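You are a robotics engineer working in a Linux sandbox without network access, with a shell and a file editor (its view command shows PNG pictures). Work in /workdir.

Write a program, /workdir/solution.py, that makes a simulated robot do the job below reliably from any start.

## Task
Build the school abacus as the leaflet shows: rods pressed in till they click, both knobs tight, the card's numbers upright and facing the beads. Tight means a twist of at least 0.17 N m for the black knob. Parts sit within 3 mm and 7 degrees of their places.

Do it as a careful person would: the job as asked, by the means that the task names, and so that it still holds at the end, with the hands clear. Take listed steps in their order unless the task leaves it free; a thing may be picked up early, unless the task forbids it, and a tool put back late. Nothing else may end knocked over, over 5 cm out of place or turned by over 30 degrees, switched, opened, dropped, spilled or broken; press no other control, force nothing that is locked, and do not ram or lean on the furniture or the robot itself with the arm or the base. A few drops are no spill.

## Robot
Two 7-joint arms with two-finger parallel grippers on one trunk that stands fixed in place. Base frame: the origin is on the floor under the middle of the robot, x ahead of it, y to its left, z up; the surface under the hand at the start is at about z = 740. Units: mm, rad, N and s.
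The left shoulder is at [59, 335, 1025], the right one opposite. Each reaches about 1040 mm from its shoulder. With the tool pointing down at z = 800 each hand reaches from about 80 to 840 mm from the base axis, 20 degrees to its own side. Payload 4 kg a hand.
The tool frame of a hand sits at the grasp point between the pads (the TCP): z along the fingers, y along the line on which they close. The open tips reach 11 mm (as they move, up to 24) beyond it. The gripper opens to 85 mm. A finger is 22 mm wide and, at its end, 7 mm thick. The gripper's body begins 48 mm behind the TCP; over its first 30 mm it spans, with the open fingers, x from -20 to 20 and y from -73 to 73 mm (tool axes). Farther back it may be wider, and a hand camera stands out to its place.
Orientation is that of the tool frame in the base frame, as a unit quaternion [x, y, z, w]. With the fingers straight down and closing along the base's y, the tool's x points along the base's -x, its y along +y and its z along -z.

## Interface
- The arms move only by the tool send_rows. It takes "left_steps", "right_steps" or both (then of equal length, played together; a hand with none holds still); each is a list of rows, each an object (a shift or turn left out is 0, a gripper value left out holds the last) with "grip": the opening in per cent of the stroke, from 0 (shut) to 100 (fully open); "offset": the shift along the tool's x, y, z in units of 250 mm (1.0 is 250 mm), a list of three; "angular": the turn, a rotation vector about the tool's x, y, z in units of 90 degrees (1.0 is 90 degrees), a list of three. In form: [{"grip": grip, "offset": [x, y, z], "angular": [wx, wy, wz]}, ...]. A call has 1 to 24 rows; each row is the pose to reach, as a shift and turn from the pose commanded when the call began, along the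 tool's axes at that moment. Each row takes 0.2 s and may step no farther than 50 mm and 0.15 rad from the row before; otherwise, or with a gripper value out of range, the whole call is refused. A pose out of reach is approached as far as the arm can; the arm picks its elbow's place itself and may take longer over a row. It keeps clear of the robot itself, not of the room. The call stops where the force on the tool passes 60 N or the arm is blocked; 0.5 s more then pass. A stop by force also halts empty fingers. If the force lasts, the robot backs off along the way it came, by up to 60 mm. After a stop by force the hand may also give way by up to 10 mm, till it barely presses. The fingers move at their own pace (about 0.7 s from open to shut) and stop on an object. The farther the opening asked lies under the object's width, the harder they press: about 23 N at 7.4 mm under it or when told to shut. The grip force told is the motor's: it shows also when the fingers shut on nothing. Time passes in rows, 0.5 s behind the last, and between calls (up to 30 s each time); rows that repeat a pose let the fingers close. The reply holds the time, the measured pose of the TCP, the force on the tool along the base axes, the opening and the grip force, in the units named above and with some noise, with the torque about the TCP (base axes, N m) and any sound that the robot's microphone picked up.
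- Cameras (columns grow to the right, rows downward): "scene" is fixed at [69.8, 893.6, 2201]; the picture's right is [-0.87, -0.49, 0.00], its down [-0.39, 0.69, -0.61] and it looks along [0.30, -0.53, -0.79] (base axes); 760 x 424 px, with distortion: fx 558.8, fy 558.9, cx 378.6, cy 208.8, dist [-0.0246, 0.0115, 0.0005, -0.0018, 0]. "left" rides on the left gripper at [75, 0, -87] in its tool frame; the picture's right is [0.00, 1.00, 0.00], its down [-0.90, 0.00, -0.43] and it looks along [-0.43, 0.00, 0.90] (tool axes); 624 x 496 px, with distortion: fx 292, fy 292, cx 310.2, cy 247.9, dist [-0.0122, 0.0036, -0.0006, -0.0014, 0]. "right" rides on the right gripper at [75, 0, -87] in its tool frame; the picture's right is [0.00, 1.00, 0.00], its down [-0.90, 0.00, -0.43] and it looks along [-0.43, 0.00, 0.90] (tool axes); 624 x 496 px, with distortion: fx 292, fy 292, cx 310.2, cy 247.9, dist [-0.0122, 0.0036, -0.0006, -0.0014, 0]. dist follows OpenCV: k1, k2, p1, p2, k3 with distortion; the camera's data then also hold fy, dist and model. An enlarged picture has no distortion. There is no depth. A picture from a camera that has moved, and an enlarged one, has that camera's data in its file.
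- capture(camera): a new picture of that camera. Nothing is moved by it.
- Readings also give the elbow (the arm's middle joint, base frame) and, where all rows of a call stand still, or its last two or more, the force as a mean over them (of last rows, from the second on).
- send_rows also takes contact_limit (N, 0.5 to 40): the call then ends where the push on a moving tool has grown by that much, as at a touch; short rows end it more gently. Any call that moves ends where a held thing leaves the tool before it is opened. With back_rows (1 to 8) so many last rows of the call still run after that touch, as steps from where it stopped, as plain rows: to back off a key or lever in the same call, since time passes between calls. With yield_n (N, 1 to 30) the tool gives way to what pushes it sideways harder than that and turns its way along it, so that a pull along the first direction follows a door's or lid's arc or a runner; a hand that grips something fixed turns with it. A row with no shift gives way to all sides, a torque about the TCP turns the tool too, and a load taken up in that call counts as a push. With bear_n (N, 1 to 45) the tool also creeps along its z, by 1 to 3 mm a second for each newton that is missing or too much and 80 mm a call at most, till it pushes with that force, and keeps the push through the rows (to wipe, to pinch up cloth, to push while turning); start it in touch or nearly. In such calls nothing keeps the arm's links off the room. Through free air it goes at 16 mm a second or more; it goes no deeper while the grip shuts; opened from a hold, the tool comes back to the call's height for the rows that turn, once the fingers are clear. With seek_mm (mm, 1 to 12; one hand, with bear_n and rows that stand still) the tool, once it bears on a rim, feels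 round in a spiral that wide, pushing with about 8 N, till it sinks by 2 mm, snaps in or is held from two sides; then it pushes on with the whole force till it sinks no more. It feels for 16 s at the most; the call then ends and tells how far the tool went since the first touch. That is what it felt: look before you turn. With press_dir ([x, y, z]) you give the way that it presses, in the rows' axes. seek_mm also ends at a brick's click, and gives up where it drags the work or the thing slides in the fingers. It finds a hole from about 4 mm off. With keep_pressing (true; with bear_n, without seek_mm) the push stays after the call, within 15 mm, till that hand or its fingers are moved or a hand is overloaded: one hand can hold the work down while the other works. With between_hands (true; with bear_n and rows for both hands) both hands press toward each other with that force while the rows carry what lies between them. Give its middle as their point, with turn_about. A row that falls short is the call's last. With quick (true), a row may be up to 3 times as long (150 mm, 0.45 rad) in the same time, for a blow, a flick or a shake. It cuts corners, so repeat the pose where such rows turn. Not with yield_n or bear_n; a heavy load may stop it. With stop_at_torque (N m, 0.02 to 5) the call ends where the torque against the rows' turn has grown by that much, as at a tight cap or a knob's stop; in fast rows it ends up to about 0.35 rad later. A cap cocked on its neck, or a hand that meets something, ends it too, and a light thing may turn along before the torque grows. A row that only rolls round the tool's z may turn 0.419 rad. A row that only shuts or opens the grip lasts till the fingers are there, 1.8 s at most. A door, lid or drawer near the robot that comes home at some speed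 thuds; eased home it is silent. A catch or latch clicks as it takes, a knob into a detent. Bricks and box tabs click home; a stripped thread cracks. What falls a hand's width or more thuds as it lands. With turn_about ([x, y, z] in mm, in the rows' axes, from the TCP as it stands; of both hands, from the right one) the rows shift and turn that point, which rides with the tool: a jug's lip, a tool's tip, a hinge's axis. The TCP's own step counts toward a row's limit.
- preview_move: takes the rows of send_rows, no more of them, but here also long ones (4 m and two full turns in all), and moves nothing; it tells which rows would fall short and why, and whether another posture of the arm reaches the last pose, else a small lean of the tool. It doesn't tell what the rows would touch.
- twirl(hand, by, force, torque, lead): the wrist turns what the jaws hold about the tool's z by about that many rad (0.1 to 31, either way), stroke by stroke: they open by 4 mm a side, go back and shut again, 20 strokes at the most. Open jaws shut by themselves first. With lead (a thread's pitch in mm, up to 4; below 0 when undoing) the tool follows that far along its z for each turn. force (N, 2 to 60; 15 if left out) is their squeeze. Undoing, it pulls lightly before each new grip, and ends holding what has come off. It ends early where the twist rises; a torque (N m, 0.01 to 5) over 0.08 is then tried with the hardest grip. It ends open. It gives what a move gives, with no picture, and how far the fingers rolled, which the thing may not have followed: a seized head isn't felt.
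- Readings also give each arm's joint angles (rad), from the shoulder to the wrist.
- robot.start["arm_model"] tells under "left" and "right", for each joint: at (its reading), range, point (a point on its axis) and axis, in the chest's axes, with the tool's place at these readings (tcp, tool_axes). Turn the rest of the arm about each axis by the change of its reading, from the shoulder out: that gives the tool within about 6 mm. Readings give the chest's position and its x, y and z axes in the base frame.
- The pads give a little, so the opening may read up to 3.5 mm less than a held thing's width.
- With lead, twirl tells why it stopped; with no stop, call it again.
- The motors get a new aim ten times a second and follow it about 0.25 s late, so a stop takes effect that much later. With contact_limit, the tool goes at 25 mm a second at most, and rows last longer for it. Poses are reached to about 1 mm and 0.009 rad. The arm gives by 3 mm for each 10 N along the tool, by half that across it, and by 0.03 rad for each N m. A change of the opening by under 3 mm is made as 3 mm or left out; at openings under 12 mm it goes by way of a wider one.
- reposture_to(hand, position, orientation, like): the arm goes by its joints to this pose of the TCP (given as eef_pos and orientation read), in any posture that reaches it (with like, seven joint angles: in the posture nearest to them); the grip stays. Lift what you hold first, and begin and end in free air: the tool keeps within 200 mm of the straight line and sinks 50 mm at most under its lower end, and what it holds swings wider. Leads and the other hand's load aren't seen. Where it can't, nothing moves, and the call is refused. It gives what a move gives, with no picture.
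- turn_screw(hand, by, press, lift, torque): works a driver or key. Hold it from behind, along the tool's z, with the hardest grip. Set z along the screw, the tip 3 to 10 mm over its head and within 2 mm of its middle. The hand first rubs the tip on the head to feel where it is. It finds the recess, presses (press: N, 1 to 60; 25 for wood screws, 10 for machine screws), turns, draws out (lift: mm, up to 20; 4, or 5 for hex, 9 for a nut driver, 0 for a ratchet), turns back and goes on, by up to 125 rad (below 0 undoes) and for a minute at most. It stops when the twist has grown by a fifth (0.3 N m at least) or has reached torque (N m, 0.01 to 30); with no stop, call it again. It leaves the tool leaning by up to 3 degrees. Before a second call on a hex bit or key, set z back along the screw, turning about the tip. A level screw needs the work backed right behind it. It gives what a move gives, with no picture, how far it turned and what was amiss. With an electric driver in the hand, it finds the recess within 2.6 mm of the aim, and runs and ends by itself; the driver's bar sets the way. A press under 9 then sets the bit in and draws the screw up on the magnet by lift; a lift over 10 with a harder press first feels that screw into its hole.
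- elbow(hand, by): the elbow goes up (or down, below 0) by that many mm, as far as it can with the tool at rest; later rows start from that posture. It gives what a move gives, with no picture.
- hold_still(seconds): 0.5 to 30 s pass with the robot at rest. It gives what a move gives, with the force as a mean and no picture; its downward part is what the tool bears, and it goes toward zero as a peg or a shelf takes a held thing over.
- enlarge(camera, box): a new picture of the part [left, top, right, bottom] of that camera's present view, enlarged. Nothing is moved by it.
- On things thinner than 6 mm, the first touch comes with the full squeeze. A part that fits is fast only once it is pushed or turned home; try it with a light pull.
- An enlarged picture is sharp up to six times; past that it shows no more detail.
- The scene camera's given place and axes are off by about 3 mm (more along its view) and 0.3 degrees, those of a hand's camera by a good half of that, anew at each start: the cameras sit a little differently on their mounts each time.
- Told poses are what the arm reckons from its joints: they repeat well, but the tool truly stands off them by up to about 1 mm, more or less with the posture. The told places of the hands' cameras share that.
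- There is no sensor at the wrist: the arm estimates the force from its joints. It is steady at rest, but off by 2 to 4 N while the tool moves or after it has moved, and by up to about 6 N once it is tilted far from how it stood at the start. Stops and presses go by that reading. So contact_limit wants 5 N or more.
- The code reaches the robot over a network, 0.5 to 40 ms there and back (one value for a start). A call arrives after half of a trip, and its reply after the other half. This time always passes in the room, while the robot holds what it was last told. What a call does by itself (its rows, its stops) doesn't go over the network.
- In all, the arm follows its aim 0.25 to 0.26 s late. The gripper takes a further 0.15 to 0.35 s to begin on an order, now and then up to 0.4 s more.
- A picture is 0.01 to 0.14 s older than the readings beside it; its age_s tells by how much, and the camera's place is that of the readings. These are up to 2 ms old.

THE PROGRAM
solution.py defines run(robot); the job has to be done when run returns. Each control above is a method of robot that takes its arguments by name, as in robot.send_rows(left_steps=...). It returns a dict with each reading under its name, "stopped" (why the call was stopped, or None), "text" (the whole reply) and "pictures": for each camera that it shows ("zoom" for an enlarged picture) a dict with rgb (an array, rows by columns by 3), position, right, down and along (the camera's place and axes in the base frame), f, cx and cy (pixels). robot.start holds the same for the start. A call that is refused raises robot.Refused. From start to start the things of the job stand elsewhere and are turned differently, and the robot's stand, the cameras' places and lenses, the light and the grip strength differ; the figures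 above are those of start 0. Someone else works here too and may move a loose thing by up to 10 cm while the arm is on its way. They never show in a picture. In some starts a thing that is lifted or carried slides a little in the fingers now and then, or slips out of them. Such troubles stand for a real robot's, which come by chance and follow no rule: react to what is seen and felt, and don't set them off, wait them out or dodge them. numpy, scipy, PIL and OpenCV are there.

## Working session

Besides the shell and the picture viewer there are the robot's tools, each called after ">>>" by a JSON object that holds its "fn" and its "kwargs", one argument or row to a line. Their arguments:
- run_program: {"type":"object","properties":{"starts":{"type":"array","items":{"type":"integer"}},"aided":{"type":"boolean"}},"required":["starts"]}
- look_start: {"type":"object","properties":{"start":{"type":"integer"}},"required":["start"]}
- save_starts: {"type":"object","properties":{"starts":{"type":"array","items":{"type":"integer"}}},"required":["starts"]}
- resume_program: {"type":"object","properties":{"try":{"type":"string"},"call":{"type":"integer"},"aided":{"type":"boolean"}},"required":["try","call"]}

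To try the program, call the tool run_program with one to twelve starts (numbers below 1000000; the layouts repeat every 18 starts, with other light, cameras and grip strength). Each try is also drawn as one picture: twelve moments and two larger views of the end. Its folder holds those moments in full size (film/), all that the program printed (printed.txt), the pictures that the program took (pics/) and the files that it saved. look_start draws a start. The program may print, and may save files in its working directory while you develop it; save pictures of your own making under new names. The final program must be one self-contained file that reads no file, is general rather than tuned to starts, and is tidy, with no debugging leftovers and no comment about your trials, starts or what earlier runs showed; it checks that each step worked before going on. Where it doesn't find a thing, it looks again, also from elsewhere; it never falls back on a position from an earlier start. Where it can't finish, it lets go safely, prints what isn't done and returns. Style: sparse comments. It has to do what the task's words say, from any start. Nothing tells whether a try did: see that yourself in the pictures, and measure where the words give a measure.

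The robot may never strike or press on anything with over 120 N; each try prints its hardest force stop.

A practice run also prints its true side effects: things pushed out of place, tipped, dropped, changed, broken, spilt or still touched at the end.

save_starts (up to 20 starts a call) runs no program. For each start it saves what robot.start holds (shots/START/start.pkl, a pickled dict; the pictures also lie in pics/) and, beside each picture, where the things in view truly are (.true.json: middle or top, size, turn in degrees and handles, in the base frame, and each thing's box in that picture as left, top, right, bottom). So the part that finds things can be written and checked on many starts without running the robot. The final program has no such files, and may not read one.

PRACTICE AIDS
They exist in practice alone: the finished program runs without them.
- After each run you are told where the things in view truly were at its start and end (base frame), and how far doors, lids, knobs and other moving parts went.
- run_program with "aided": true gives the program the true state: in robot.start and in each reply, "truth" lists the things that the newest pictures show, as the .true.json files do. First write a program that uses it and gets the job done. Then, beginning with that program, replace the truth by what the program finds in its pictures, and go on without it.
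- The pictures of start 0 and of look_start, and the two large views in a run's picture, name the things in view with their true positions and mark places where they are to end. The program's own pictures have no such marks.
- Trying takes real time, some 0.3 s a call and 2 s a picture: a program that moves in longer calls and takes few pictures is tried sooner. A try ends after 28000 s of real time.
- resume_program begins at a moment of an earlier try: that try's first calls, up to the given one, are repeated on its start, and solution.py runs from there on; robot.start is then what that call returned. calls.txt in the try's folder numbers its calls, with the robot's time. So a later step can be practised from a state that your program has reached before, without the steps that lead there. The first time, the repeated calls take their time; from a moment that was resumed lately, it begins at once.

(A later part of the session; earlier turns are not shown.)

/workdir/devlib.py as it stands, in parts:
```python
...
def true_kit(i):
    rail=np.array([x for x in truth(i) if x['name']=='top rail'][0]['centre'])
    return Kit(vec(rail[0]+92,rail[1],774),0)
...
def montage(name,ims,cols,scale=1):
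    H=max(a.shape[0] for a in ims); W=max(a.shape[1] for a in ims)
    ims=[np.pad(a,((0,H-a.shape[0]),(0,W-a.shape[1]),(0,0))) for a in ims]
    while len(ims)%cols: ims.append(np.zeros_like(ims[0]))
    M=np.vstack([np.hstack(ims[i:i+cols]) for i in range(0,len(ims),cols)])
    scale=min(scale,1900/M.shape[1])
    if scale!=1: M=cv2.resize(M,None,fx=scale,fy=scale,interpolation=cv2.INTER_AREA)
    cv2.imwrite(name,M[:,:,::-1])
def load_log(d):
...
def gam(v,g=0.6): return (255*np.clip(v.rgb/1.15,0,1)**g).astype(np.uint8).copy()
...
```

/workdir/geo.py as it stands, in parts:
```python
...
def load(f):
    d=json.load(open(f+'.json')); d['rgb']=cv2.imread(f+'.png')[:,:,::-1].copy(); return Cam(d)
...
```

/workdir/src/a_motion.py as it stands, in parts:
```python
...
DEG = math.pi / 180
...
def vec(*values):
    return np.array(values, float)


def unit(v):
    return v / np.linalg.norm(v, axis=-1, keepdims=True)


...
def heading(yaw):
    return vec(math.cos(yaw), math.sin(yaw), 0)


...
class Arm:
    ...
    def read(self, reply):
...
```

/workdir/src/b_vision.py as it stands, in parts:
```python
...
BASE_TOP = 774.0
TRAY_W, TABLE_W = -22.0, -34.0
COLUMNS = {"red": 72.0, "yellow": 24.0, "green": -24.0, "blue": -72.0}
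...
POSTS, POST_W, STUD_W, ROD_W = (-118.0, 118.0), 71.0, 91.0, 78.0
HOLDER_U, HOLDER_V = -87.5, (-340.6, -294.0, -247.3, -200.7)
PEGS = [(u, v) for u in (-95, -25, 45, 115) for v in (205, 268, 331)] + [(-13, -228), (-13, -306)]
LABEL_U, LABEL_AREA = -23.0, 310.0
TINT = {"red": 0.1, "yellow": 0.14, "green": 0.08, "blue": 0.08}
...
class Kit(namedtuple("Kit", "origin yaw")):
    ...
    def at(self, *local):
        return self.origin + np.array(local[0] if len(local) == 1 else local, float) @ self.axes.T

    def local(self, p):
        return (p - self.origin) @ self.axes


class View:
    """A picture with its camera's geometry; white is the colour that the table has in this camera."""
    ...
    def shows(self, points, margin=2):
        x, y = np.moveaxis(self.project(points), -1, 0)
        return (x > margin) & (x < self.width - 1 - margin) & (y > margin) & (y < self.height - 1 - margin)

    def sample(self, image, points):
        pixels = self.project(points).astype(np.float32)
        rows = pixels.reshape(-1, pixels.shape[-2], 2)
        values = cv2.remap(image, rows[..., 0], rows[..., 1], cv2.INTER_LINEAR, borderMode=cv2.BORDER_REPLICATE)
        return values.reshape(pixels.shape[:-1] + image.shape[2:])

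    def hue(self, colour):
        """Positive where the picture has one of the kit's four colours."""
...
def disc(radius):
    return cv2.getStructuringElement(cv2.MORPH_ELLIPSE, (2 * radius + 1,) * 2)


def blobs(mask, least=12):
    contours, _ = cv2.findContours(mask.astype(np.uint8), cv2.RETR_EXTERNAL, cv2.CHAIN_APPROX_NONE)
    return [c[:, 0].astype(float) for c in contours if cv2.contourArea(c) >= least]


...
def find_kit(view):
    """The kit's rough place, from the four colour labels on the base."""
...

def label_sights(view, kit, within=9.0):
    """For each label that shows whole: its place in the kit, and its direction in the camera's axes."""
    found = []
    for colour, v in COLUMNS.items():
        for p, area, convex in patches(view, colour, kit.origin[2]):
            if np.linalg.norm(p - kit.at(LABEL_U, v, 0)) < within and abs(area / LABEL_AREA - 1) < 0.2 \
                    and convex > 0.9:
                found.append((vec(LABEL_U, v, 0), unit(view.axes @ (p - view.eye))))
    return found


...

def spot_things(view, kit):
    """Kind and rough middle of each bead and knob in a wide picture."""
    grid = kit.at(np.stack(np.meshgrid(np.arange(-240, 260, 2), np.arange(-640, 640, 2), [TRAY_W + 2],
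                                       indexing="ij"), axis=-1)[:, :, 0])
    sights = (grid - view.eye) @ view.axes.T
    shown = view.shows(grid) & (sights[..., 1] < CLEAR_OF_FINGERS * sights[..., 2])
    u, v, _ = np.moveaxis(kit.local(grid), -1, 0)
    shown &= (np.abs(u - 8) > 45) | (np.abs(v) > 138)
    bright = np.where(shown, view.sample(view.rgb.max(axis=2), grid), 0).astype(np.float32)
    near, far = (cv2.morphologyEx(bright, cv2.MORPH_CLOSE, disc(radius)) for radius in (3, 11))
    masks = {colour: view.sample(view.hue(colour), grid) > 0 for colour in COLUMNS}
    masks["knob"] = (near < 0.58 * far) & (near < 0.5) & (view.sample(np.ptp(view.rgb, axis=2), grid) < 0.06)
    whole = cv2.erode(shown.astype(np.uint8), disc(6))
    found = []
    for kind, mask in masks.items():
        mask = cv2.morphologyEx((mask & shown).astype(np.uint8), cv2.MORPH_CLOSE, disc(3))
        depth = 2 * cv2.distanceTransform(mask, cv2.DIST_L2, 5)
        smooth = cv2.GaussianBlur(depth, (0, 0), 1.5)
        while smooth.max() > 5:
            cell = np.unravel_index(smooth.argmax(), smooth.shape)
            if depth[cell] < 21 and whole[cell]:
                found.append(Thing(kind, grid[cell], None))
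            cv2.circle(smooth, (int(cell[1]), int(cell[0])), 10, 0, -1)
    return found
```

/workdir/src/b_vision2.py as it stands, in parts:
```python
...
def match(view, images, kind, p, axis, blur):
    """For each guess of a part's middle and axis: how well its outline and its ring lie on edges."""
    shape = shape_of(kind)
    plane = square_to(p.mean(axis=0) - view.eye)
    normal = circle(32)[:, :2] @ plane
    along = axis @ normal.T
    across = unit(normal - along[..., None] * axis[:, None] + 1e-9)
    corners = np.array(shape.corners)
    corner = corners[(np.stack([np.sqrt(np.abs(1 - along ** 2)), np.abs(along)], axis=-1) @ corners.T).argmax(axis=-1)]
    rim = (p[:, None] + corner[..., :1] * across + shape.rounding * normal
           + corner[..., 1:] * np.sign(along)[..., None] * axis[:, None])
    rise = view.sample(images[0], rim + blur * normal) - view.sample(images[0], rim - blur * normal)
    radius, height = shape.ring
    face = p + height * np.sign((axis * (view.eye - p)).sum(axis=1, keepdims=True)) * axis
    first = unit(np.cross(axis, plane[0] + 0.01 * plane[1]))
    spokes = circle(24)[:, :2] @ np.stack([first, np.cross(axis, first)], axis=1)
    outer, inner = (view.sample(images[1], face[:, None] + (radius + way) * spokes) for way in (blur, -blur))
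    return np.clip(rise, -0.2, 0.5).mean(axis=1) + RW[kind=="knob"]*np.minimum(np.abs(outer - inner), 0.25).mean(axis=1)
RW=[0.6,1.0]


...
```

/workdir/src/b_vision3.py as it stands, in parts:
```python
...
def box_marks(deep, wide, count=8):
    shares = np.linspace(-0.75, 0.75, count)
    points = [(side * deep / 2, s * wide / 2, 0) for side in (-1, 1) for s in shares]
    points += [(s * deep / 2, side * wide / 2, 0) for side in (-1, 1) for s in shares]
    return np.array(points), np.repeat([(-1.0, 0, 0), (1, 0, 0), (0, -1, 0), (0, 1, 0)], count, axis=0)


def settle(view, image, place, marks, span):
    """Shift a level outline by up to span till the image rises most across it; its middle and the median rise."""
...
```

```bash
cd /workdir && cat src/c_room.py src/d_bench.py; cat exp.py dev2.py
```

```text
def box_points(x, y, z, step):
    grid = np.stack(np.meshgrid(*(np.linspace(a, b, math.ceil((b - a) / step) + 1) for a, b in (x, y, z))), axis=-1)
    grid = grid.reshape(-1, 3)
    return grid[((grid == grid.min(axis=0)) | (grid == grid.max(axis=0))).any(axis=1)]


@lru_cache(maxsize=None)
def hand_points(*gaps):
    """The hand's skin in the tool's frame, with the fingers at each of these openings."""
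    half = [box_points((-21, 21), (0, 48), (-100, -47), 7),
            box_points((-12, 12), (48, 72), (-100, -62), 7),
            box_points((-56, -30), (0, 21), (-126, -79), 7),
            box_points((30, 104), (0, 24), (-168, -81), 7)]
    ring = np.linspace(-90, 90, 21) * DEG
    half += [np.column_stack([46 * np.sin(ring), 46 * np.cos(ring), np.full(21, z)]) for z in range(-250, -90, 15)]
    for gap in gaps:
        inner, tip = gap / 2, tip_reach(gap)
        half += [box_points((-11, 11), (inner, inner + 7.5), (tip - 8, tip), 3),
                 box_points((-11, 11), (inner, inner + 13.5), (tip - 42, tip - 6.5), 4),
                 box_points((-14, 14), (inner + 6, inner + 33), (tip - 60, tip - 41), 5),
                 box_points((-20, 20), (inner, inner + 22), (-50, tip - 58), 5)]
        half += [box_points((-9, 9), (y - 8, y), (z - 4, z), 5)
                 for y, z in np.linspace((inner + 33, tip - 44), (70, -62), 8)]
    half = np.concatenate(half)
    return np.concatenate([half, half * (1, -1, 1)])


class Relief:
    """The height of everything on the table, on a millimetre grid in the kit's frame."""
    LOW, SIZE = vec(-320, -700), (760, 1400)

    def __init__(self, kit, blocks, discs, open_to):
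        self.kit, self.grown = kit, {}
        # Behind the tray stands the leaflet, leaning back.
        behind = np.clip(np.arange(self.SIZE[0]) + self.LOW[0] - open_to, 0, 130)
        self.top = np.repeat((TABLE_W + 2.1 * behind)[:, None], self.SIZE[1], axis=1).astype(np.float32)
        shapes = [(np.array(list(product(u, v)))[[0, 1, 3, 2]], w) for u, v, w in blocks]
        shapes += [(vec(u, v) + radius * circle(16)[:, :2], w) for u, v, radius, w in discs]
        for outline, w in sorted(shapes, key=lambda shape: shape[1]):
            cv2.fillConvexPoly(self.top, np.round((outline - self.LOW)[:, ::-1]).astype(np.int32), float(w))

    def height(self, points, margin=0):
        if margin not in self.grown:
            self.grown[margin] = cv2.dilate(self.top, disc(margin))
        cells = np.round(self.kit.local(points)[..., :2] - self.LOW).astype(int)
        cells = np.clip(cells, 0, np.array(self.SIZE) - 1)
        return self.kit.origin[2] + self.grown[margin][cells[..., 0], cells[..., 1]]

    def room(self, pose, skin, margin):
        """How far the hand could sink from a pose, keeping that margin at its sides."""
        points = pose.p + skin @ tool_axes(pose.yaw, pose.lean).T
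        return float((points[:, 2] - self.height(points, margin)).min())

    def sees(self, eye, points):
        """The share of the points that nothing hides."""
        steps = np.arange(4.0, 200.0, 2.0)[:, None, None]
        lines = points + steps * unit(eye - points)
        return float((lines[..., 2] > self.height(lines, 1)).all(axis=0).mean())


class Bench:
    """What is known of the table, and how to move and look over it."""

    def __init__(self, robot):
        self.robot = robot
        self.left, self.right = self.arms = Arm(robot, "left"), Arm(robot, "right")
        self.kit = None
        self.loose = []
        self.spare_rods = list(HOLDER_V)
        self.rods = set()
        self.stacks = dict.fromkeys(COLUMNS, 0)
        self.rail_on = self.card_in = False
        self.rail_off = self.card_off = False
        self.knobs = set()
        self.parked = set()

    def relief(self, about=None, skip=None):
        blocks = [(*TRAY, TRAY_W), ((-39, 55), (-142, 142), -10), ((-32, 48), (-135, 135), 0),
                  ((-102, -72), (-355, -186), 4), ((78, 102), (-341, -199), -10)]
        blocks += [((-104, -81), (v - 5, v + 5), -14) for v in (-48, 48)]
        discs = [(u, v, 3, -14) for u, v in PEGS]
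        discs += [(0, v, radius, w) for v in POSTS for radius, w in ((8, POST_W), (4, STUD_W))]
        discs += [(HOLDER_U + 2, v, 5, 70) for v in self.spare_rods]
        discs += [(0, COLUMNS[colour], 3, ROD_W) for colour in self.rods]
        discs += [(0, COLUMNS[colour], 15, 14 * count) for colour, count in self.stacks.items() if count]
        discs += [(0, v, 13, STUD_W + 14) for v in self.knobs]
        if not self.rail_off:
            blocks.append(((-104, -81), (-133, 133), -4))
        if self.rail_on:
            blocks.append(((-11, 11), (-132, 132), POST_W + 10))
        if not self.card_off:
            blocks.append(((86, 106), (-366, -174), 104))
        if self.card_in:
            blocks.append(((26, 48), (-96, 96), 112))
        for thing in self.loose:
            if thing is not skip:
                u, v, w = self.kit.local(thing.p)
                discs.append((u, v, 15, w + 12) if thing.axis is not None else (u, v, 19, -2))
        return Relief(self.kit, blocks, discs, 175 if about is None else max(175, self.kit.local(about)[0] + 20))

    def use(self, arm):
        """Clear the table of the other arm."""
        other = self.right if arm is self.left else self.left
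        if other not in self.parked:
            rest = Pose(other.shoulder + vec(320, other.sign * 190, 25), -other.sign * 60 * DEG, 0.0)
            self.route(other, rest)
            self.parked.add(other)
        self.parked.discard(arm)

    def travel(self, arm, goal, **options):
        self.use(arm)
        self.route(arm, goal, **options)

    def route(self, arm, goal, load=None, gap=None, pace=45.0):
        """Up, over whatever stands between, and down to the goal."""
        relief = self.relief(max(goal.p, arm.aim.p, key=lambda p: self.kit.local(p)[0]))
        skin = hand_points(*{round(arm.gap), round(gap or arm.gap)})
        skin = skin if load is None else np.concatenate([skin, load])
        middle = (arm.aim.p + goal.p) / 2
        hub = arm.shoulder + 450 * heading(arm.bearing(middle))
        hub[2] = middle[2]
        for stops in ([arm.aim, goal], [arm.aim, arm.aim._replace(p=hub), goal._replace(p=hub), goal]):
            way = [pose for a, b in zip(stops, stops[1:]) for pose in between(a, b, 12.0, 0.1)]
            level = max(max(pose.p[2] - relief.room(pose, skin, 8) + 8,
                            self.kit.origin[2] + 10 - (skin @ tool_axes(pose.yaw, pose.lean)[2]).min()) for pose in way)
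            stops = [shifted(pose, max(0, level - pose.p[2]) * UP) for pose in stops]
            way = [pose for a, b in zip(stops, stops[1:]) for pose in between(a, b, 30.0, 0.2)]
            if all(arm.strain(pose, slack=True) < math.inf for pose in way):
                break
        if stops[0].p[2] - arm.aim.p[2] < 0.5:
            stops.pop(0)
        if stops[-1].p[2] - goal.p[2] > 0.5:
            stops.append(goal)
        if not arm.move(*stops, gap=gap, pace=pace):
            raise Trouble("the arm did not get there")

    def viewpoint(self, arm, spots, relief, tilt=22 * DEG, unlike=(), yaws=None, near=170):
        """A pose from which the spots show, seen from another side than in the poses given as unlike."""
        middle = spots.mean(axis=0)
        taken = [(pose.p + tool_axes(pose.yaw, pose.lean) @ arm.eye_at - middle)[:2] for pose in unlike]
        yaws = yaws or [arm.aim.yaw] + [arm.bearing(middle) + turn * DEG for turn in (-90, -45, 0, 45, 90)]
        options = []
        for distance, side, yaw, lean in product((near, near + 50, near + 110), circle(12), yaws, (0, 12, 25)):
            eye = middle + distance * (math.sin(tilt) * side + math.cos(tilt) * UP)
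            pose = Pose(eye - tool_axes(yaw, lean * DEG) @ arm.eye_at, yaw, lean * DEG)
            cost = arm.strain(pose) + distance / 60 + abs(yaw - arm.aim.yaw) + np.linalg.norm(pose.p - arm.p) / 300
            cost += sum(8 * max(0, unit(other) @ side[:2] + 0.45) for other in taken)
            if cost < math.inf and arm.pixels(spots, pose)[1]:
                options.append((cost, pose, eye))
        best, least = None, math.inf
        for cost, pose, eye in sorted(options, key=lambda option: option[0]):
            if cost < least and relief.room(pose, hand_points(round(arm.gap)), 8) > 12:
                cost += 20 * (1 - relief.sees(eye, spots))
                if cost < least:
                    best, least = pose, cost
        if best is None:
            raise Trouble("no place to look from")
        return best

    def look_at(self, arm, spots, frame=None, skip=None, **options):
        pose = self.viewpoint(arm, spots, self.relief(spots.mean(axis=0), skip), **options)
        self.travel(arm, pose)
        return arm.look(spots if frame is None else frame)

    def labels(self, margin=0):
        return self.kit.at([(LABEL_U + du, v + dv, 1) for v in COLUMNS.values()
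                            for du in (-6 - margin, 4 + margin) for dv in (-13 - margin, 13 + margin)])

    def nearer(self, p):
        return min(self.arms, key=lambda arm: np.linalg.norm(p - arm.shoulder))

    def survey(self, u, v):
        """Note the loose things that show from high over that place."""
        eye = self.kit.at(u, v, 350)
        arm = self.nearer(eye)
        pose = Pose(eye - tool_axes(self.kit.yaw, 25 * DEG) @ arm.eye_at, self.kit.yaw, 25 * DEG)
        while arm.strain(pose) == math.inf and pose.p[0] > 300:
            pose = shifted(pose, -20 * heading(arm.bearing(pose.p)))
        self.travel(arm, pose)
        for thing in spot_things(arm.look(), self.kit):
            if not any(t.kind == thing.kind and np.linalg.norm((t.p - thing.p)[:2]) < 22 for t in self.loose):
                self.loose.append(thing)
def run(robot):
    t0=_t.time(); log=[]
    B=Bench(robot); L,R=B.arms
    B.kit=find_kit(L.lens) or find_kit(R.lens)
    n=[0]
    def note(tag,arm,v):
        log.append(dict(tag=tag,side=arm.side,picture=v.picture,aim=tuple(arm.aim),p=arm.p,axes=arm.axes))
    def tryit(f):
        try: f()
        except Trouble as e: print('TROUBLE',e,[l for a in B.arms for l in a.reply['text'].split('\n') if 'reach' in l or 'stop' in l])
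    for arm in (R,L):
        views=[]; poses=[]
        def cal(turn):
            b=arm.bearing(B.kit.origin)
            v=B.look_at(arm,B.labels(),B.labels(8),yaws=[b-arm.sign*(turn+d)*DEG for d in (0,-15,15)],unlike=poses[-1:],near=190,tilt=16*DEG)
            poses.append(arm.aim); views.append(v); note('cal',arm,v)
        for turn in (125,60,0,-80): tryit(lambda: cal(turn))
        fit=fit_eye(views,B.kit)
        if fit:
            arm.eye_turn,arm.eye_shift,B.kit=fit
            print(arm.side,Rotation.from_matrix(fit[0]).as_rotvec().round(4)/DEG,fit[1].round(2),B.kit.origin.round(2),round(B.kit.yaw/DEG,2),[len(label_sights(v,B.kit)) for v in views])
        log.append(dict(tag='eye',side=arm.side,turn=arm.eye_turn,shift=arm.eye_shift,kit=tuple(B.kit),white=arm.white))
        def part(tag,pts,k=1,**o):
            poses=[]
            for _ in range(k):
                v=B.look_at(arm,B.kit.at(pts),unlike=poses,**o); poses.append(arm.aim); note(tag,arm,v)
        if arm is R:
            tryit(lambda: part('holder',[(u,v,w) for u in (-105,-68) for v in (-360,-181) for w in (5,72)],2,near=220))
            tryit(lambda: part('card',[(u,v,105) for u in (75,115) for v in (-375,-165)],2,near=170))
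            tryit(lambda: part('rail',[(u,v,-3) for u in (-110,-75) for v in (-140,140)],1,near=220,tilt=10*DEG))
        s=arm.sign
        tryit(lambda: B.survey(-160,200*s)); tryit(lambda: B.survey(60,200*s))
        def insp(t):
            poses=[]
            for k in range(3 if t.kind=='knob' else 2):
                v=B.look_at(arm,t.p+16*circle(8)+6*UP,t.p+34*circle(8),skip=t,unlike=poses[-2:],tilt=(30 if t.kind=='knob' else 22)*DEG); poses.append(arm.aim); note((t.kind,t.p),arm,v)
        for t in list(B.loose):
            if (t.kind=='knob')==(arm is R): tryit(lambda: insp(t))
    print([(t.kind[0],*B.kit.local(t.p)[:2].round().astype(int).tolist()) for t in B.loose if t.kind=='knob'],len(B.loose))
    import pickle
    for e in log:
        if 'picture' in e: e['picture']=dict(e['picture'],rgb=cv2.imencode('.png',e['picture']['rgb'])[1])
    pickle.dump(log,open('log.pkl','wb'))
    print(round(_t.time()-t0))
import time as _t
def show(a,tag=''):
    r=a.reply
    extra=[l for l in r['text'].split('\n') if not l.startswith(('left_','right_','chest','time_s','left joints','right joints'))]
    print(tag,a.side[0],a.p,'e',np.round(a.p-a.aim.p,1),'F',a.force,'M',r[a.side+'_moment'],'gap',a.gap,a.squeeze,' | '.join(extra)[:200])
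def P(x,y,z,yaw,lean=0): return Pose(vec(x,y,z),yaw*DEG,lean*DEG)
def cap(a): return a.robot.capture(camera=a.side)
def zoomat(a,X,k=4):
    c=a.axes.T@(np.array(X)-a.p)-CAMERA_AT
    al=np.array([-0.4319,0,0.9019]); dn=np.array([-0.9019,0,-0.4319])
    u=310+292*c[1]/(c@al); v=248+292*(c@dn)/(c@al)
    w,hh=312/k,248/k
    u=np.clip(u,w,624-w); v=np.clip(v,hh,496-hh)
    return a.robot.enlarge(camera=a.side,box=[int(round(b)) for b in (u-w,v-hh,u+w,v+hh)])
```

```bash
cd /workdir && cat devlib.py t_cal.py t_fit.py t_hold.py; ls runs; cat runs/015_start29/printed.txt | head -50; ls runs/015_start29; cat shots/0/pics/000_scene.true.json | head -80
```

```text
import glob, json, pickle, sys, os
for _f in sorted(glob.glob('/workdir/src/*.py')): exec(compile(open(_f).read(),_f,'exec'),globals())
np.set_printoptions(precision=2,suppress=True,linewidth=200)
def pic(f):
    f=f[:-4] if f.endswith('.png') else f
    d=json.load(open(f+'.json')); d['rgb']=cv2.imread(f+'.png')[:,:,::-1].copy(); return d
def truth(i): return json.load(open(f'/workdir/shots/{i%18}/pics/000_scene.true.json'))['things']
def true_kit(i):
    rail=np.array([x for x in truth(i) if x['name']=='top rail'][0]['centre'])
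    return Kit(vec(rail[0]+92,rail[1],774),0)
def u8(view,g=170): return np.clip(view.rgb*g,0,255).astype(np.uint8)
def montage(name,ims,cols,scale=1):
    H=max(a.shape[0] for a in ims); W=max(a.shape[1] for a in ims)
    ims=[np.pad(a,((0,H-a.shape[0]),(0,W-a.shape[1]),(0,0))) for a in ims]
    while len(ims)%cols: ims.append(np.zeros_like(ims[0]))
    M=np.vstack([np.hstack(ims[i:i+cols]) for i in range(0,len(ims),cols)])
    scale=min(scale,1900/M.shape[1])
    if scale!=1: M=cv2.resize(M,None,fx=scale,fy=scale,interpolation=cv2.INTER_AREA)
    cv2.imwrite(name,M[:,:,::-1])
def load_log(d):
    log=pickle.load(open(d+'/log.pkl','rb'))
    eyes={e['side']:e for e in log if e['tag']=='eye'}
    out=[]
    for e in log:
        if 'picture' in e:
            e['picture']['rgb']=cv2.imdecode(e['picture']['rgb'],1)
            E=eyes[e['side']]; e['view']=View(e['picture'],E['white'],E['turn'],E['shift']); e['kit']=Kit(*E['kit']); e['eye']=E
            out.append(e)
    return out
def gam(v,g=0.6): return (255*np.clip(v.rgb/1.15,0,1)**g).astype(np.uint8).copy()
def grouped(log):
    G={}
    for e in log:
        if isinstance(e['tag'],tuple): G.setdefault((e['tag'][0],tuple(e['tag'][1])),[]).append(e)
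    return G
from devlib import *
for d in sorted(glob.glob('runs/015*')):
    log=load_log(d)
    for side in ('right','left'):
      for e in log:
        if e['tag']=='cal' and e['side']==side:
            v=e['view']; kit=e['kit']; sh=np.log(v.grey+0.15)
            H=[settle(v,sh,Kit(kit.at(0,y,0),kit.yaw),ring_marks(3.4),3) for y in COLUMNS.values()]
            Lb=[settle(v,-np.clip(v.hue(c),-.25,.25),Kit(kit.at(-23,y,0),kit.yaw),box_marks(12,26),3) for c,y in COLUMNS.items()]
            f=lambda R,u:' '.join('(%.1f %.1f|%.2f)'%(*(kit.local(p)-(u,y,0))[:2],q) for (p,q),y in zip(R,COLUMNS.values()))
            if d[-2:] in ('29','32'): print(d[-2:],side[0],f(H,0),'  L',f(Lb,-23))
v=e['view']
for r in (3.1,3.25,3.4,3.55,3.7): print(r,np.mean([settle(v,sh,Kit(kit.at(0,y,0),kit.yaw),ring_marks(r),3)[1] for y in COLUMNS.values()]))
for a,b in ((12,26),(11.5,26),(12.5,26),(13,26),(12,25.5),(12,26.5)): print(a,b,np.mean([settle(v,-np.clip(v.hue(c),-.25,.25),Kit(kit.at(-23,y,0),kit.yaw),box_marks(a,b),3)[1] for c,y in COLUMNS.items()]))
from devlib import *
import time, devlib
want=sys.argv[2]; ims=[]; errs=[]; sc=[]; raws=[]
for d in sorted(glob.glob(sys.argv[1])):
    s=int(d.split('start')[1]); log=load_log(d)
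    for (kind,p),es in grouped(log).items():
        if (kind=='knob')!=(want=='knob'): continue
        p=np.array(p); views=[e['view'] for e in es]; t0=time.time(); devlib.LAST=None
        t=fit_thing(kind,views,p,es[0]['kit'])
        if t is None: print(s,kind,'none',es[0]['kit'].local(p).round(),devlib.LAST and devlib.LAST[0]); continue
        q,pp,ax,fits,bore=devlib.LAST; sc.append(q)
        tilt=np.degrees(np.arccos(t.axis[2])); raw=np.degrees(np.arccos(abs(ax[2])))
        T=[x for x in truth(s) if kind in x['name']]
        ex=str(np.array(bore)); odd=True
        if T:
            x=min(T,key=lambda x:np.linalg.norm(t.p-x['centre'])); ex=f"err {t.p-x['centre']} true tilt {x['tilt']}"; errs.append(t.p-x['centre'])
            odd=tilt>0 or x['tilt']%180>0 or np.abs(errs[-1]).max()>2 or q<0.4 or raw>8
        if odd: print(s,kind,es[0]['kit'].local(t.p).round(1),'tilt %.0f raw %.0f az %.0f q %.2f'%(tilt,raw,np.degrees(np.arctan2(t.axis[1],t.axis[0])),q),ex,'%.1fs'%(time.time()-t0))
if errs: print(len(errs),np.mean(errs,0),np.std(errs,0),np.percentile(sc,[0,50,100]))
from devlib import *
for d in sorted(glob.glob('runs/015*')):
    log=load_log(d); s=int(d[-2:])
    for e in log:
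        v=e['view']; kit=e['kit']
        if e['tag']=='holder':
            wood=-np.clip((v.rgb[...,0]-v.rgb[...,2])/(v.rgb[...,0]+0.1),0,0.3)*2
            R=[(a,b,)+settle(v,wood,Kit(kit.at(-87.5,-270,4),kit.yaw),box_marks(a,b,14),4) for a,b in ((30,170),(30,169),(29,170),(31,170),(30,171))]
            print(s,'holder',[(a,b,kit.local(p)[:2].round(1).tolist(),round(q,2)) for a,b,p,q in R])
        if e['tag']=='rail':
            sh=np.log(v.grey+0.15)
            H=[settle(v,sh,Kit(kit.at(-92,y,-4),kit.yaw),ring_marks(4.1),4) for y in (-118,-72,-24,24,72,118)]
            print(s,'rail',[(kit.local(p)[:2].round(1).tolist(),round(q,2)) for p,q in H])
    e=[e for e in log if e['tag']=='card'][0]; v=e['view']; kit=e['kit']
    G=kit.at(np.stack(np.meshgrid([0],np.arange(-160,-380,-.5),np.arange(112,60,-.5),indexing='ij'),-1)[0].transpose(1,0,2)); G=G+ (88.5+(kit.local(G)[...,2:]+22)*0.07)*kit.axes[:,0]
    if s==29: ims=[]
    ims.append(np.clip(v.sample(v.rgb,G)*200,0,255).astype(np.uint8))
    out=[]
    for c in COLUMNS:
        m=v.sample(v.hue(c),G)>0
        b=max(blobs(m,50),key=len,default=None)
        if b is not None: out.append((c,(-160-.5*b[:,0].min(),-160-.5*b[:,0].max(),112-.5*b[:,1].min(),112-.5*b[:,1].max())))
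    print(s,[(c,np.array(x).tolist()) for c,x in out])
montage('tmp/a.png',ims,4)
002_start6
003_start6
004_start0
005_start0
006_start0
007_start0
008_start10
009_start0
010_start0
011_start0
012_start0
013_start0
014_start0
014_start1
014_start2
014_start3
014_start4
014_start5
014_start6
014_start7
014_start8
015_start29
015_start31
015_start32
015_start34
right [ 0.08021409 -0.0515662   0.01718873] [0.34 1.86 2.27] [601.59  39.86 775.97] -0.09 [4, 4, 4, 4]
left [ 0.1031324  -0.21199438  0.04010705] [ 0.54 -0.8   2.02] [601.1   40.35 773.29] -0.39 [4, 4, 4, 4]
[('k', -5, -417), ('k', -170, -271), ('k', 124, -234)] 14
224
calls.txt
film
film.png
log.pkl
pics
printed.txt
solution.py
{"time_s": 0.0, "things": [{"name": "red bead", "centre": [553.0, 244.0, 759.0], "size": [28.0, 28.0, 14.0], "yaw": -9.0, "tilt": 0, "foot_top_z": [752.0, 766.0], "box": [339, 286, 349, 296]}, {"name": "red bead", "centre": [713.0, 293.0, 751.0], "size": [28.0, 28.0, 14.0], "yaw": 56.0, "tilt": 34, "foot_top_z": [736.0, 767.0], "box": [285, 277, 295, 286]}, {"name": "red bead", "centre": [411.0, 65.0, 753.0], "size": [28.0, 28.0, 14.0], "yaw": -75.0, "tilt": 51, "foot_top_z": [734.0, 771.0], "box": [411, 262, 419, 271]}, {"name": "yellow bead", "centre": [488.0, 336.0, 747.0], "size": [28.0, 28.0, 14.0], "yaw": 134.0, "tilt": 0, "foot_top_z": [740.0, 754.0], "box": [342, 324, 352, 334]}, {"name": "yellow bead", "centre": [656.0, 266.0, 759.0], "size": [28.0, 28.0, 14.0], "yaw": 162.0, "tilt": 0, "foot_top_z": [752.0, 766.0], "box": [306, 277, 315, 286]}, {"name": "green bead", "centre": [731.0, 212.0, 747.0], "size": [28.0, 28.0, 14.0], "yaw": 38.0, "tilt": 0, "foot_top_z": [740.0, 754.0], "box": [296, 255, 305, 265]}, {"name": "green bead", "centre": [401.0, 220.0, 747.0], "size": [28.0, 28.0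, 14.0], "yaw": 69.0, "tilt": 0, "foot_top_z": [740.0, 754.0], "box": [389, 304, 399, 314]}, {"name": "green bead", "centre": [476.0, 234.0, 759.0], "size": [28.0, 28.0, 14.0], "yaw": 78.0, "tilt": 0, "foot_top_z": [752.0, 766.0], "box": [364, 295, 374, 304]}, {"name": "green bead", "centre": [648.0, 48.0, 759.0], "size": [28.0, 28.0, 14.0], "yaw": 95.0, "tilt": 0, "foot_top_z": [752.0, 766.0]}, {"name": "blue bead", "centre": [398.0, 305.0, 747.0], "size": [28.0, 28.0, 14.0], "yaw": -116.0, "tilt": 0, "foot_top_z": [740.0, 754.0], "box": [375, 329, 385, 339]}, {"name": "blue bead", "centre": [631.0, 127.0, 759.0], "size": [28.0, 28.0, 14.0], "yaw": 88.0, "tilt": 0, "foot_top_z": [752.0, 766.0], "box": [338, 246, 347, 255]}, {"name": "top rail", "centre": [460.0, -60.0, 765.0], "size": [264.0, 22.0, 10.0], "yaw": -90.0, "tilt": 0, "foot_top_z": [760.0, 770.0], "box": [397, 209, 435, 262]}, {"name": "number card", "centre": [643.0, -330.0, 814.0], "size": [190.0, 3.0, 125.0], "yaw": -90.0, "tilt": 3, "foot_top_z": [752.0, 877.0], "box": [394, 112, 422, 165]}, {"name": "steel rod", "centre": [467.0, -261.0, 798.0], "size": [6.0, 6.0, 92.0], "yaw": -90.0, "tilt": 2, "foot_top_z": [752.0, 844.0], "box": [445, 169, 448, 184]}, {"name": "steel rod", "centre": [467.0, -307.0, 798.0], "size": [6.0, 6.0, 92.0], "yaw": -90.0, "tilt": 2, "foot_top_z": [752.0, 844.0], "box": [451, 160, 454, 175]}, {"name": "steel rod", "centre": [467.0, -354.0, 798.0], "size": [6.0, 6.0, 92.0], "yaw": -90.0, "tilt": 2, "foot_top_z": [752.0, 844.0], "box": [457, 151, 460, 166]}]}
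```

View /workdir/start0/pics/000_right.png

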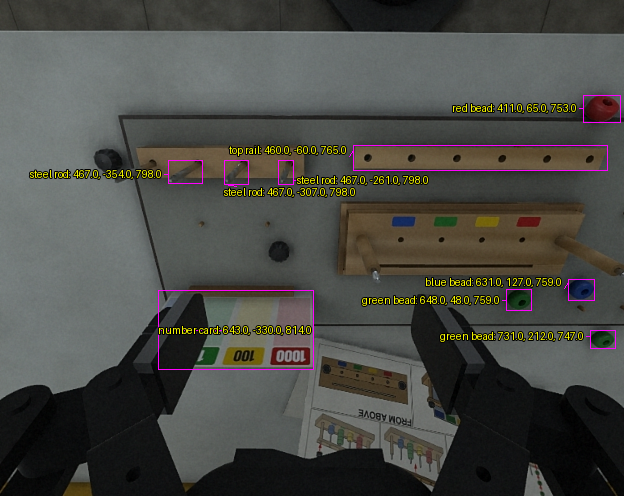

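View /workdir/start0/pics/000_scene.png

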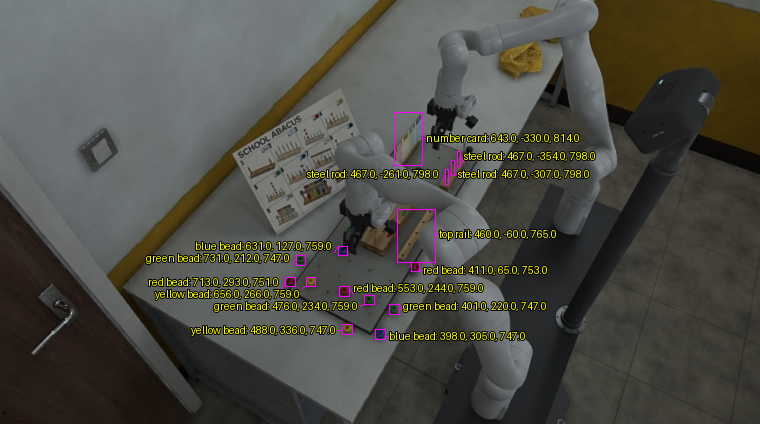

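```bash
cd /workdir && head -20 runs/015_start29/calls.txt | cut -c1-250; ls runs/015_start29/pics | head -12; python3 - <<'E'
import json,numpy as np
for i in range(18):
    T=json.load(open(f'shots/{i}/pics/000_scene.true.json'))['things']
    names={}
    for c in ('scene','left','right'):
        for t in json.load(open(f'shots/{i}/pics/000_{c}.true.json'))['things']: names[(t['name'],tuple(t['centre']))]=t
    rail=[t for t in names.values() if t['name']=='top rail'][0]; o=np.array([rail['centre'][0]+92,rail['centre'][1],774])
    print(i,o[:2],'rail',rail['yaw'],[ (np.array(t['centre'])-o).astype(int).tolist() for t in names.values() if 'rod' in t['name'] or 'card' in t['name']], sum('bead' in t['name'] for t in names.values()), [t['tilt'] for t in names.values() if 'bead' in t['name'] and t['tilt']%180],set(n for n,_ in names if 'bead' not in n)-{'top rail','steel rod','number card'})
E
```

```text
1 4.4 s send_rows
2 6.7 s send_rows
3 6.8 s enlarge
4 9.8 s send_rows
5 9.8 s enlarge
6 12.6 s send_rows
7 12.7 s enlarge
8 15.9 s send_rows
9 15.9 s enlarge
10 19.2 s send_rows
11 19.2 s enlarge
12 21.4 s send_rows
13 21.4 s enlarge
14 23.8 s send_rows
15 23.8 s enlarge
16 25.8 s send_rows
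17 25.8 s enlarge
18 28.6 s send_rows
19 28.6 s enlarge
20 30.3 s send_rows
000_left.json
000_left.png
000_right.json
000_right.png
000_scene.json
000_scene.png
004_zoom.json
004_zoom.png
006_zoom.json
006_zoom.png
009_zoom.json
009_zoom.png
0 [552. -60.] rail -90.0 [[91, -270, 40], [-85, -201, 24], [-85, -247, 24], [-85, -294, 24]] 11 [34, 51] set()
1 [602. -60.] rail -90.0 [[91, -270, 40], [-85, -201, 24], [-85, -247, 24], [-85, -294, 24]] 11 [] set()
2 [502.  90.] rail -90.0 [[91, -270, 40], [-85, -201, 24], [-85, -247, 24], [-85, -294, 24]] 11 [] set()
3 [602. -10.] rail -90.0 [[91, -270, 40], [-85, -201, 24], [-85, -247, 24], [-85, -294, 24]] 11 [51] set()
4 [602.  90.] rail -90.0 [[91, -270, 40], [-85, -201, 24], [-85, -247, 24], [-85, -294, 24]] 11 [90] set()
5 [552. 140.] rail -90.0 [[91, -270, 40], [-85, -201, 24], [-85, -247, 24], [-85, -294, 24]] 11 [58, 90, 45, 40] set()
6 [602. 140.] rail -90.0 [[91, -270, 40], [-86, -201, 24], [-86, -247, 24], [-86, -294, 24]] 11 [90, 45] set()
7 [602.  90.] rail -90.0 [[91, -270, 40], [-86, -201, 24], [-86, -247, 24], [-86, -294, 24]] 11 [90] set()
8 [552. -60.] rail -90.0 [[91, -270, 40], [-86, -201, 24], [-86, -247, 24], [-86, -294, 24]] 11 [40] set()
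9 [552. -60.] rail -90.0 [[91, -270, 40], [-86, -201, 24], [-86, -247, 24], [-86, -294, 24]] 11 [90, 63] set()
10 [552.  90.] rail -90.0 [[91, -270, 40], [-86, -201, 24], [-86, -247, 24], [-86, -294, 24]] 11 [90, 37] set()
11 [602.  40.] rail -90.0 [[91, -270, 40], [-86, -201, 24], [-86, -247, 24], [-86, -294, 24]] 11 [90] set()
12 [602.  90.] rail -90.0 [[91, -270, 40], [-85, -201, 24], [-85, -247, 24], [-85, -294, 24]] 11 [43] set()
13 [552. -10.] rail -90.0 [[91, -270, 40], [-85, -201, 24], [-85, -247, 24], [-85, -294, 24]] 11 [90, 47] set()
14 [652.  90.] rail -90.0 [[91, -270, 40], [-85, -201, 24], [-85, -247, 24], [-85, -294, 24]] 11 [90, 53] set()
15 [652.  90.] rail -90.0 [[91, -270, 40], [-85, -201, 24], [-85, -247, 24], [-85, -294, 24]] 11 [31] set()
16 [652. -60.] rail -90.0 [[91, -270, 40], [-85, -201, 24], [-85, -247, 24], [-85, -294, 24]] 11 [] set()
17 [502. -10.] rail -90.0 [[91, -270, 40], [-85, -201, 24], [-85, -247, 24], [-85, -294, 24]] 11 [] set()
```

```bash
cd /workdir && python3 - <<'E'
from devlib import *
ims=[]
for d in ('runs/015_start29','runs/015_start32'):
    log=load_log(d)
    ims+=[gam(e['view']) for e in log if e['tag'] in('holder','card')][:3]
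montage('tmp/a.png',ims,3,0.8)
E
```

```text
(no output)
```

View /workdir/tmp/a.png

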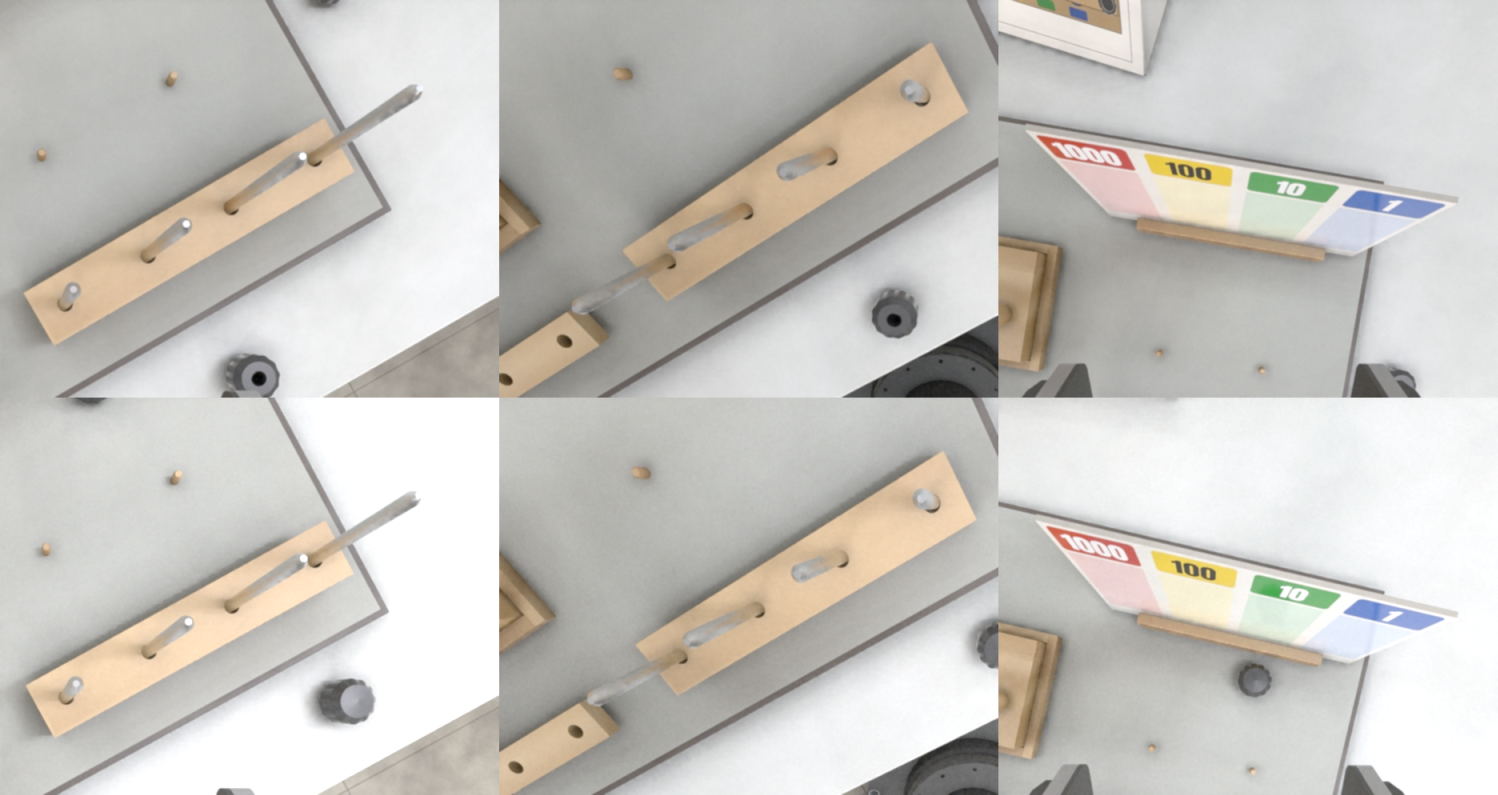

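```bash
cd /workdir && python3 - <<'E'
import re
s=open('src/b_vision2.py').read()
s=s.replace('''    return np.clip(rise, -0.2, 0.5).mean(axis=1) + RW[kind=="knob"]*np.minimum(np.abs(outer - inner), 0.25).mean(axis=1)
RW=[0.6,1.0]
''','''    ring = np.minimum(np.abs(outer - inner), 0.25).mean(axis=1)
    return np.clip(rise, -0.2, 0.5).mean(axis=1) + (1.0 if kind == "knob" else 0.6) * ring
''')
s=re.sub(r'    global LAST.*\n','',s)
open('src/b_vision2.py','w').write(s)

s=open('src/b_vision.py').read()
a=s.index('def label_sights'); b=s.index('def spot_things')
s=s[:a]+s[b:]
s=s.replace('LABEL_U, LABEL_AREA = -23.0, 310.0','LABEL_U, LABEL_W, LABEL_AREA = -22.85, 0.4, 310.0')
s=s.replace('HOLDER_U, HOLDER_V = -87.5, (-340.6, -294.0, -247.3, -200.7)','''HOLDER, HOLDER_HOLES = (-86.2, -270.4, 4.0), (-70.0, -23.33, 23.33, 70.0)
RAIL_REST, RAIL_HOLES = (-92.0, 0.0, -4.0), (-118.0, -72.0, -24.0, 24.0, 72.0, 118.0)
SLOT_U, SLOT_W = 35.5, -14.0
CARD_REST, CARD_PITCH = (91.0, -270.0, TRAY_W), 47.5''')
open('src/b_vision.py','w').write(s)

open('src/b_vision3.py','a').write('''

def row_place(found, yaw):
    """The frame in which points that were found lie at their places along its v; yaw is kept if one is alone."""
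    along, points = (np.array(part) for part in zip(*found))
    if len(found) > 1:
        way = (along - along.mean()) @ (points - points.mean(axis=0))
        yaw = math.atan2(-way[0], way[1])
    return Kit(points.mean(axis=0) - along.mean() * heading(yaw + 90 * DEG), yaw)


def find_labels(view, kit, span=5.0):
    """The place along the base and the middle of each label that shows whole."""
    found = []
    for colour, v in COLUMNS.items():
        image = -np.clip(view.hue(colour), -0.25, 0.25)
        middle, quality = settle(view, image, Kit(kit.at(LABEL_U, v, LABEL_W), kit.yaw), box_marks(12, 26), span)
        if quality > 0.12:
            found.append((v, middle))
    return found


def fit_eye(views, kit):
    """How the camera truly sits on its mount, from views of the labels from several sides."""
    sights = [[(vec(LABEL_U, v, LABEL_W), unit(view.axes @ (p - view.eye))) for v, p in find_labels(view, kit)]
              for view in views]
    if sum(len(s) >= 2 for s in sights) < 3:
        return None

    def misfit(x):
        turn = Rotation.from_rotvec(x[:3]).as_matrix()
        place = Kit(vec(x[6], x[7], BASE_TOP + x[8]), x[9])
        errors = [x[:3] / (0.15 * DEG), x[3:6] / (1.5, 1.5, 2.5), x[8:9] / 0.6, x[10:] / 0.2]
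        for k, view in enumerate(views):
            eye = view.picture["position"] + x[3:6] @ view.told + x[10 + 3 * k:13 + 3 * k]
            errors += [np.cross(turn @ view.told @ (place.at(label) - eye), sight) / 0.08 for label, sight in sights[k]]
        return np.concatenate(errors)

    guess = np.concatenate([np.zeros(6), kit.origin[:2], [0, kit.yaw], np.zeros(3 * len(views))])
    x = least_squares(misfit, guess, loss="soft_l1", f_scale=2.0, x_scale="jac").x
    return Rotation.from_rotvec(x[:3]).as_matrix(), x[3:6], Kit(vec(x[6], x[7], BASE_TOP + x[8]), x[9])


def find_card(view, near):
    """The middle and the turn of the row of number fields on the card, which is about at near."""
    places, rays = (1.5 - np.arange(4)) * CARD_PITCH, []
    v, w = np.meshgrid(np.arange(-36, 36, 0.25), np.arange(-40, 40, 0.25))
    for colour, place in zip(COLUMNS, places):
        grid = near.at(np.stack([0 * v, v + place, w], axis=-1))
        mask = (view.sample(view.hue(colour), grid) > 0) & view.shows(grid)
        mask = cv2.morphologyEx(mask.astype(np.uint8), cv2.MORPH_CLOSE, disc(8))
        hulls = [cv2.convexHull(c.astype(np.float32)) for c in blobs(mask, 4000)]
        fields = [cv2.moments(h) for h in hulls if 34 * 4 < np.ptp(h[:, 0, 0]) < 52 * 4]
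        if not fields:
            return None
        m = max(fields, key=lambda m: m["m01"] / m["m00"])
        rays.append(unit(near.at(0, place - 36 + m["m10"] / m["m00"] / 4, m["m01"] / m["m00"] / 4 - 40) - view.eye))

    def misfit(x):
        return np.cross(Kit(x[:3], x[3]).at(np.outer(places, (0, 1, 0))) - view.eye, rays).ravel()

    fit = least_squares(misfit, [*near.origin, near.yaw])
    return Kit(fit.x[:3], fit.x[3]) if np.abs(fit.fun).max() < 1.5 else None
''')
E
cat > t_card.py <<'E'
from devlib import *
for d in sorted(glob.glob('runs/015*')):
    log=load_log(d)
    for side in ('right','left'):
        es=[e for e in log if e['tag']=='cal' and e['side']==side]
        views=[View(e['picture'],e['eye']['white']) for e in es]
        k0=find_kit(views[0]); 
        R,sh,kit=fit_eye(views,k0)
        vs=[View(e['picture'],e['eye']['white'],R,sh) for e in es]
        res=[]
        for v in vs:
            f=find_labels(v,kit); k=row_place(f,kit.yaw); res.append((len(f),*(kit.local(k.at(-LABEL_U,0,0))[:2]).round(2).tolist(),round((k.yaw-kit.yaw)/DEG,2)))
        print(d[-2:],side,sh,kit.origin-true_kit(int(d[-2:])).origin,round(kit.yaw/DEG,2),res)
        if side=='right':
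          for e in log:
            if e['tag']=='card':
                v=View(e['picture'],e['eye']['white'],R,sh)
                c=find_card(v,Kit(kit.at(95,-270,88),kit.yaw))
                print('   card',c and (kit.local(c.origin),c.yaw/DEG),kit.local(v.eye))
            if e['tag']=='holder':
                v=View(e['picture'],e['eye']['white'],R,sh)
                wood=-np.clip((v.rgb[...,0]-v.rgb[...,2])/(v.rgb[...,0]+0.1),0,0.3)*2
                print('   holder',kit.local(v.eye),[(kit.local(p)[:2].round(1).tolist(),round(q,2)) for p,q in [settle(v,wood,Kit(kit.at(-87.5,-270,w),kit.yaw),box_marks(a,b,14),4) for a,b,w in ((31,170,4),(30,170,4),(30,170,6),(30,170,8))]])
E
python3 t_card.py
```

```text
29 right [0.23 1.47 2.97] [-0.61 -0.05  0.83] -0.04 [(4, 0.02, -0.07, np.float64(0.01)), (4, -0.12, 0.16, np.float64(0.02)), (4, 0.08, -0.15, np.float64(0.04)), (4, -0.0, -0.02, np.float64(-0.12))]
   holder [ -87.05 -187.95  240.42] [([-86.8, -269.7], 0.33), ([-86.7, -269.8], 0.2), ([-86.8, -269.5], 0.2), ([-86.8, -269.6], 0.23)]
   holder [ -87.99 -351.99  241.62] [([-86.5, -270.7], 0.34), ([-86.4, -270.7], 0.25), ([-86.4, -270.5], 0.21), ([-86.5, -270.5], 0.25)]
   card (array([  91.21, -269.33,   90.32]), np.float64(-0.11003844287380181)) [  31.76 -270.6   260.52]
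   card None [ 148.26 -239.88  262.23]
29 left [ 0.5  -0.63  1.69] [-1.03  0.38 -0.73] -0.36 [(4, 0.06, -0.18, np.float64(-0.05)), (4, 0.01, 0.26, np.float64(0.01)), (4, 0.08, -0.18, np.float64(-0.04)), (4, 0.05, 0.05, np.float64(0.03))]
31 right [0.18 1.29 0.48] [-0.34 -0.17  0.74] -0.13 [(4, 0.12, 0.14, np.float64(0.05)), (4, -0.34, 0.14, np.float64(0.03)), (4, -0.01, -0.59, np.float64(-0.05)), (4, 0.19, 0.08, np.float64(-0.01))]
   holder [ -88.51 -188.1   243.29] [([-86.6, -269.4], 0.33), ([-86.5, -269.3], 0.2), ([-86.6, -269.3], 0.19), ([-86.6, -269.3], 0.23)]
   holder [ -87.49 -352.87  243.08] [([-86.2, -270.9], 0.32), ([-86.2, -270.8], 0.23), ([-86.2, -270.7], 0.2), ([-86.2, -270.7], 0.24)]
   card (array([  91.87, -270.1 ,   90.23]), np.float64(-0.22017060046482195)) [  31.3  -269.34  263.69]
   card None [ 148.55 -238.78  263.38]
31 left [-0.76  0.81 -1.3 ] [-0.38 -0.09 -0.12] 0.11 [(4, 0.12, 0.03, np.float64(-0.02)), (4, 0.11, -0.05, np.float64(-0.05)), (4, -0.3, -0.24, np.float64(-0.01)), (4, 0.05, 0.25, np.float64(-0.0))]
32 right [-0.81 -0.36 -1.16] [0.79 0.85 0.05] -0.11 [(4, 0.37, 0.08, np.float64(0.01)), (4, -0.19, -0.04, np.float64(-0.04)), (4, -0.13, 0.18, np.float64(-0.01)), (4, 0.05, -0.26, np.float64(0.03))]
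   holder [ -86.11 -187.9   243.41] [([-85.9, -270.1], 0.34), ([-85.9, -270.1], 0.23), ([-85.9, -269.9], 0.21), ([-85.9, -270.1], 0.22)]
   holder [ -86.4  -352.62  244.05] [([-85.8, -271.8], 0.34), ([-85.7, -271.8], 0.24), ([-85.7, -271.8], 0.21), ([-85.8, -271.7], 0.24)]
   card (array([  92.12, -270.11,   91.63]), np.float64(-0.13643710441756637)) [  31.72 -269.62  263.71]
   card None [ 136.29 -340.36  310.  ]
32 left [ 0.19 -0.4  -2.34] [-1.3  -0.77  0.23] -0.1 [(4, -0.1, 0.07, np.float64(-0.05)), (4, 0.0, -0.1, np.float64(-0.03)), (4, 0.18, 0.18, np.float64(0.07)), (4, -0.04, -0.19, np.float64(-0.06))]
34 right [-0.96 -0.07  3.55] [ 0.62 -0.56 -0.22] -0.2 [(4, -0.02, 0.07, np.float64(-0.0)), (4, 0.05, -0.12, np.float64(-0.04)), (4, -0.12, 0.11, np.float64(0.01)), (4, -0.04, -0.11, np.float64(0.01))]
   holder [ -85.52 -186.65  239.37] [([-85.9, -269.7], 0.31), ([-85.7, -269.7], 0.17), ([-85.8, -269.5], 0.16), ([-85.9, -269.7], 0.2)]
   holder [ -45.78 -341.05  239.45] [([-85.5, -270.4], 0.02), ([-86.1, -270.4], 0.0), ([-85.6, -270.4], 0.0), ([-85.1, -270.2], 0.0)]
   card (array([  92.79, -270.22,   91.22]), np.float64(-0.24462716485277264)) [  39.97 -302.04  258.97]
   card None [  95.36 -187.25  304.97]
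34 left [ 0.29 -0.25  1.77] [ 0.66  0.42 -0.05] -0.0 [(4, -0.05, 0.02, np.float64(0.01)), (4, -0.08, 0.07, np.float64(-0.03)), (4, 0.12, -0.03, np.float64(0.03)), (4, -0.04, -0.03, np.float64(-0.0))]
```

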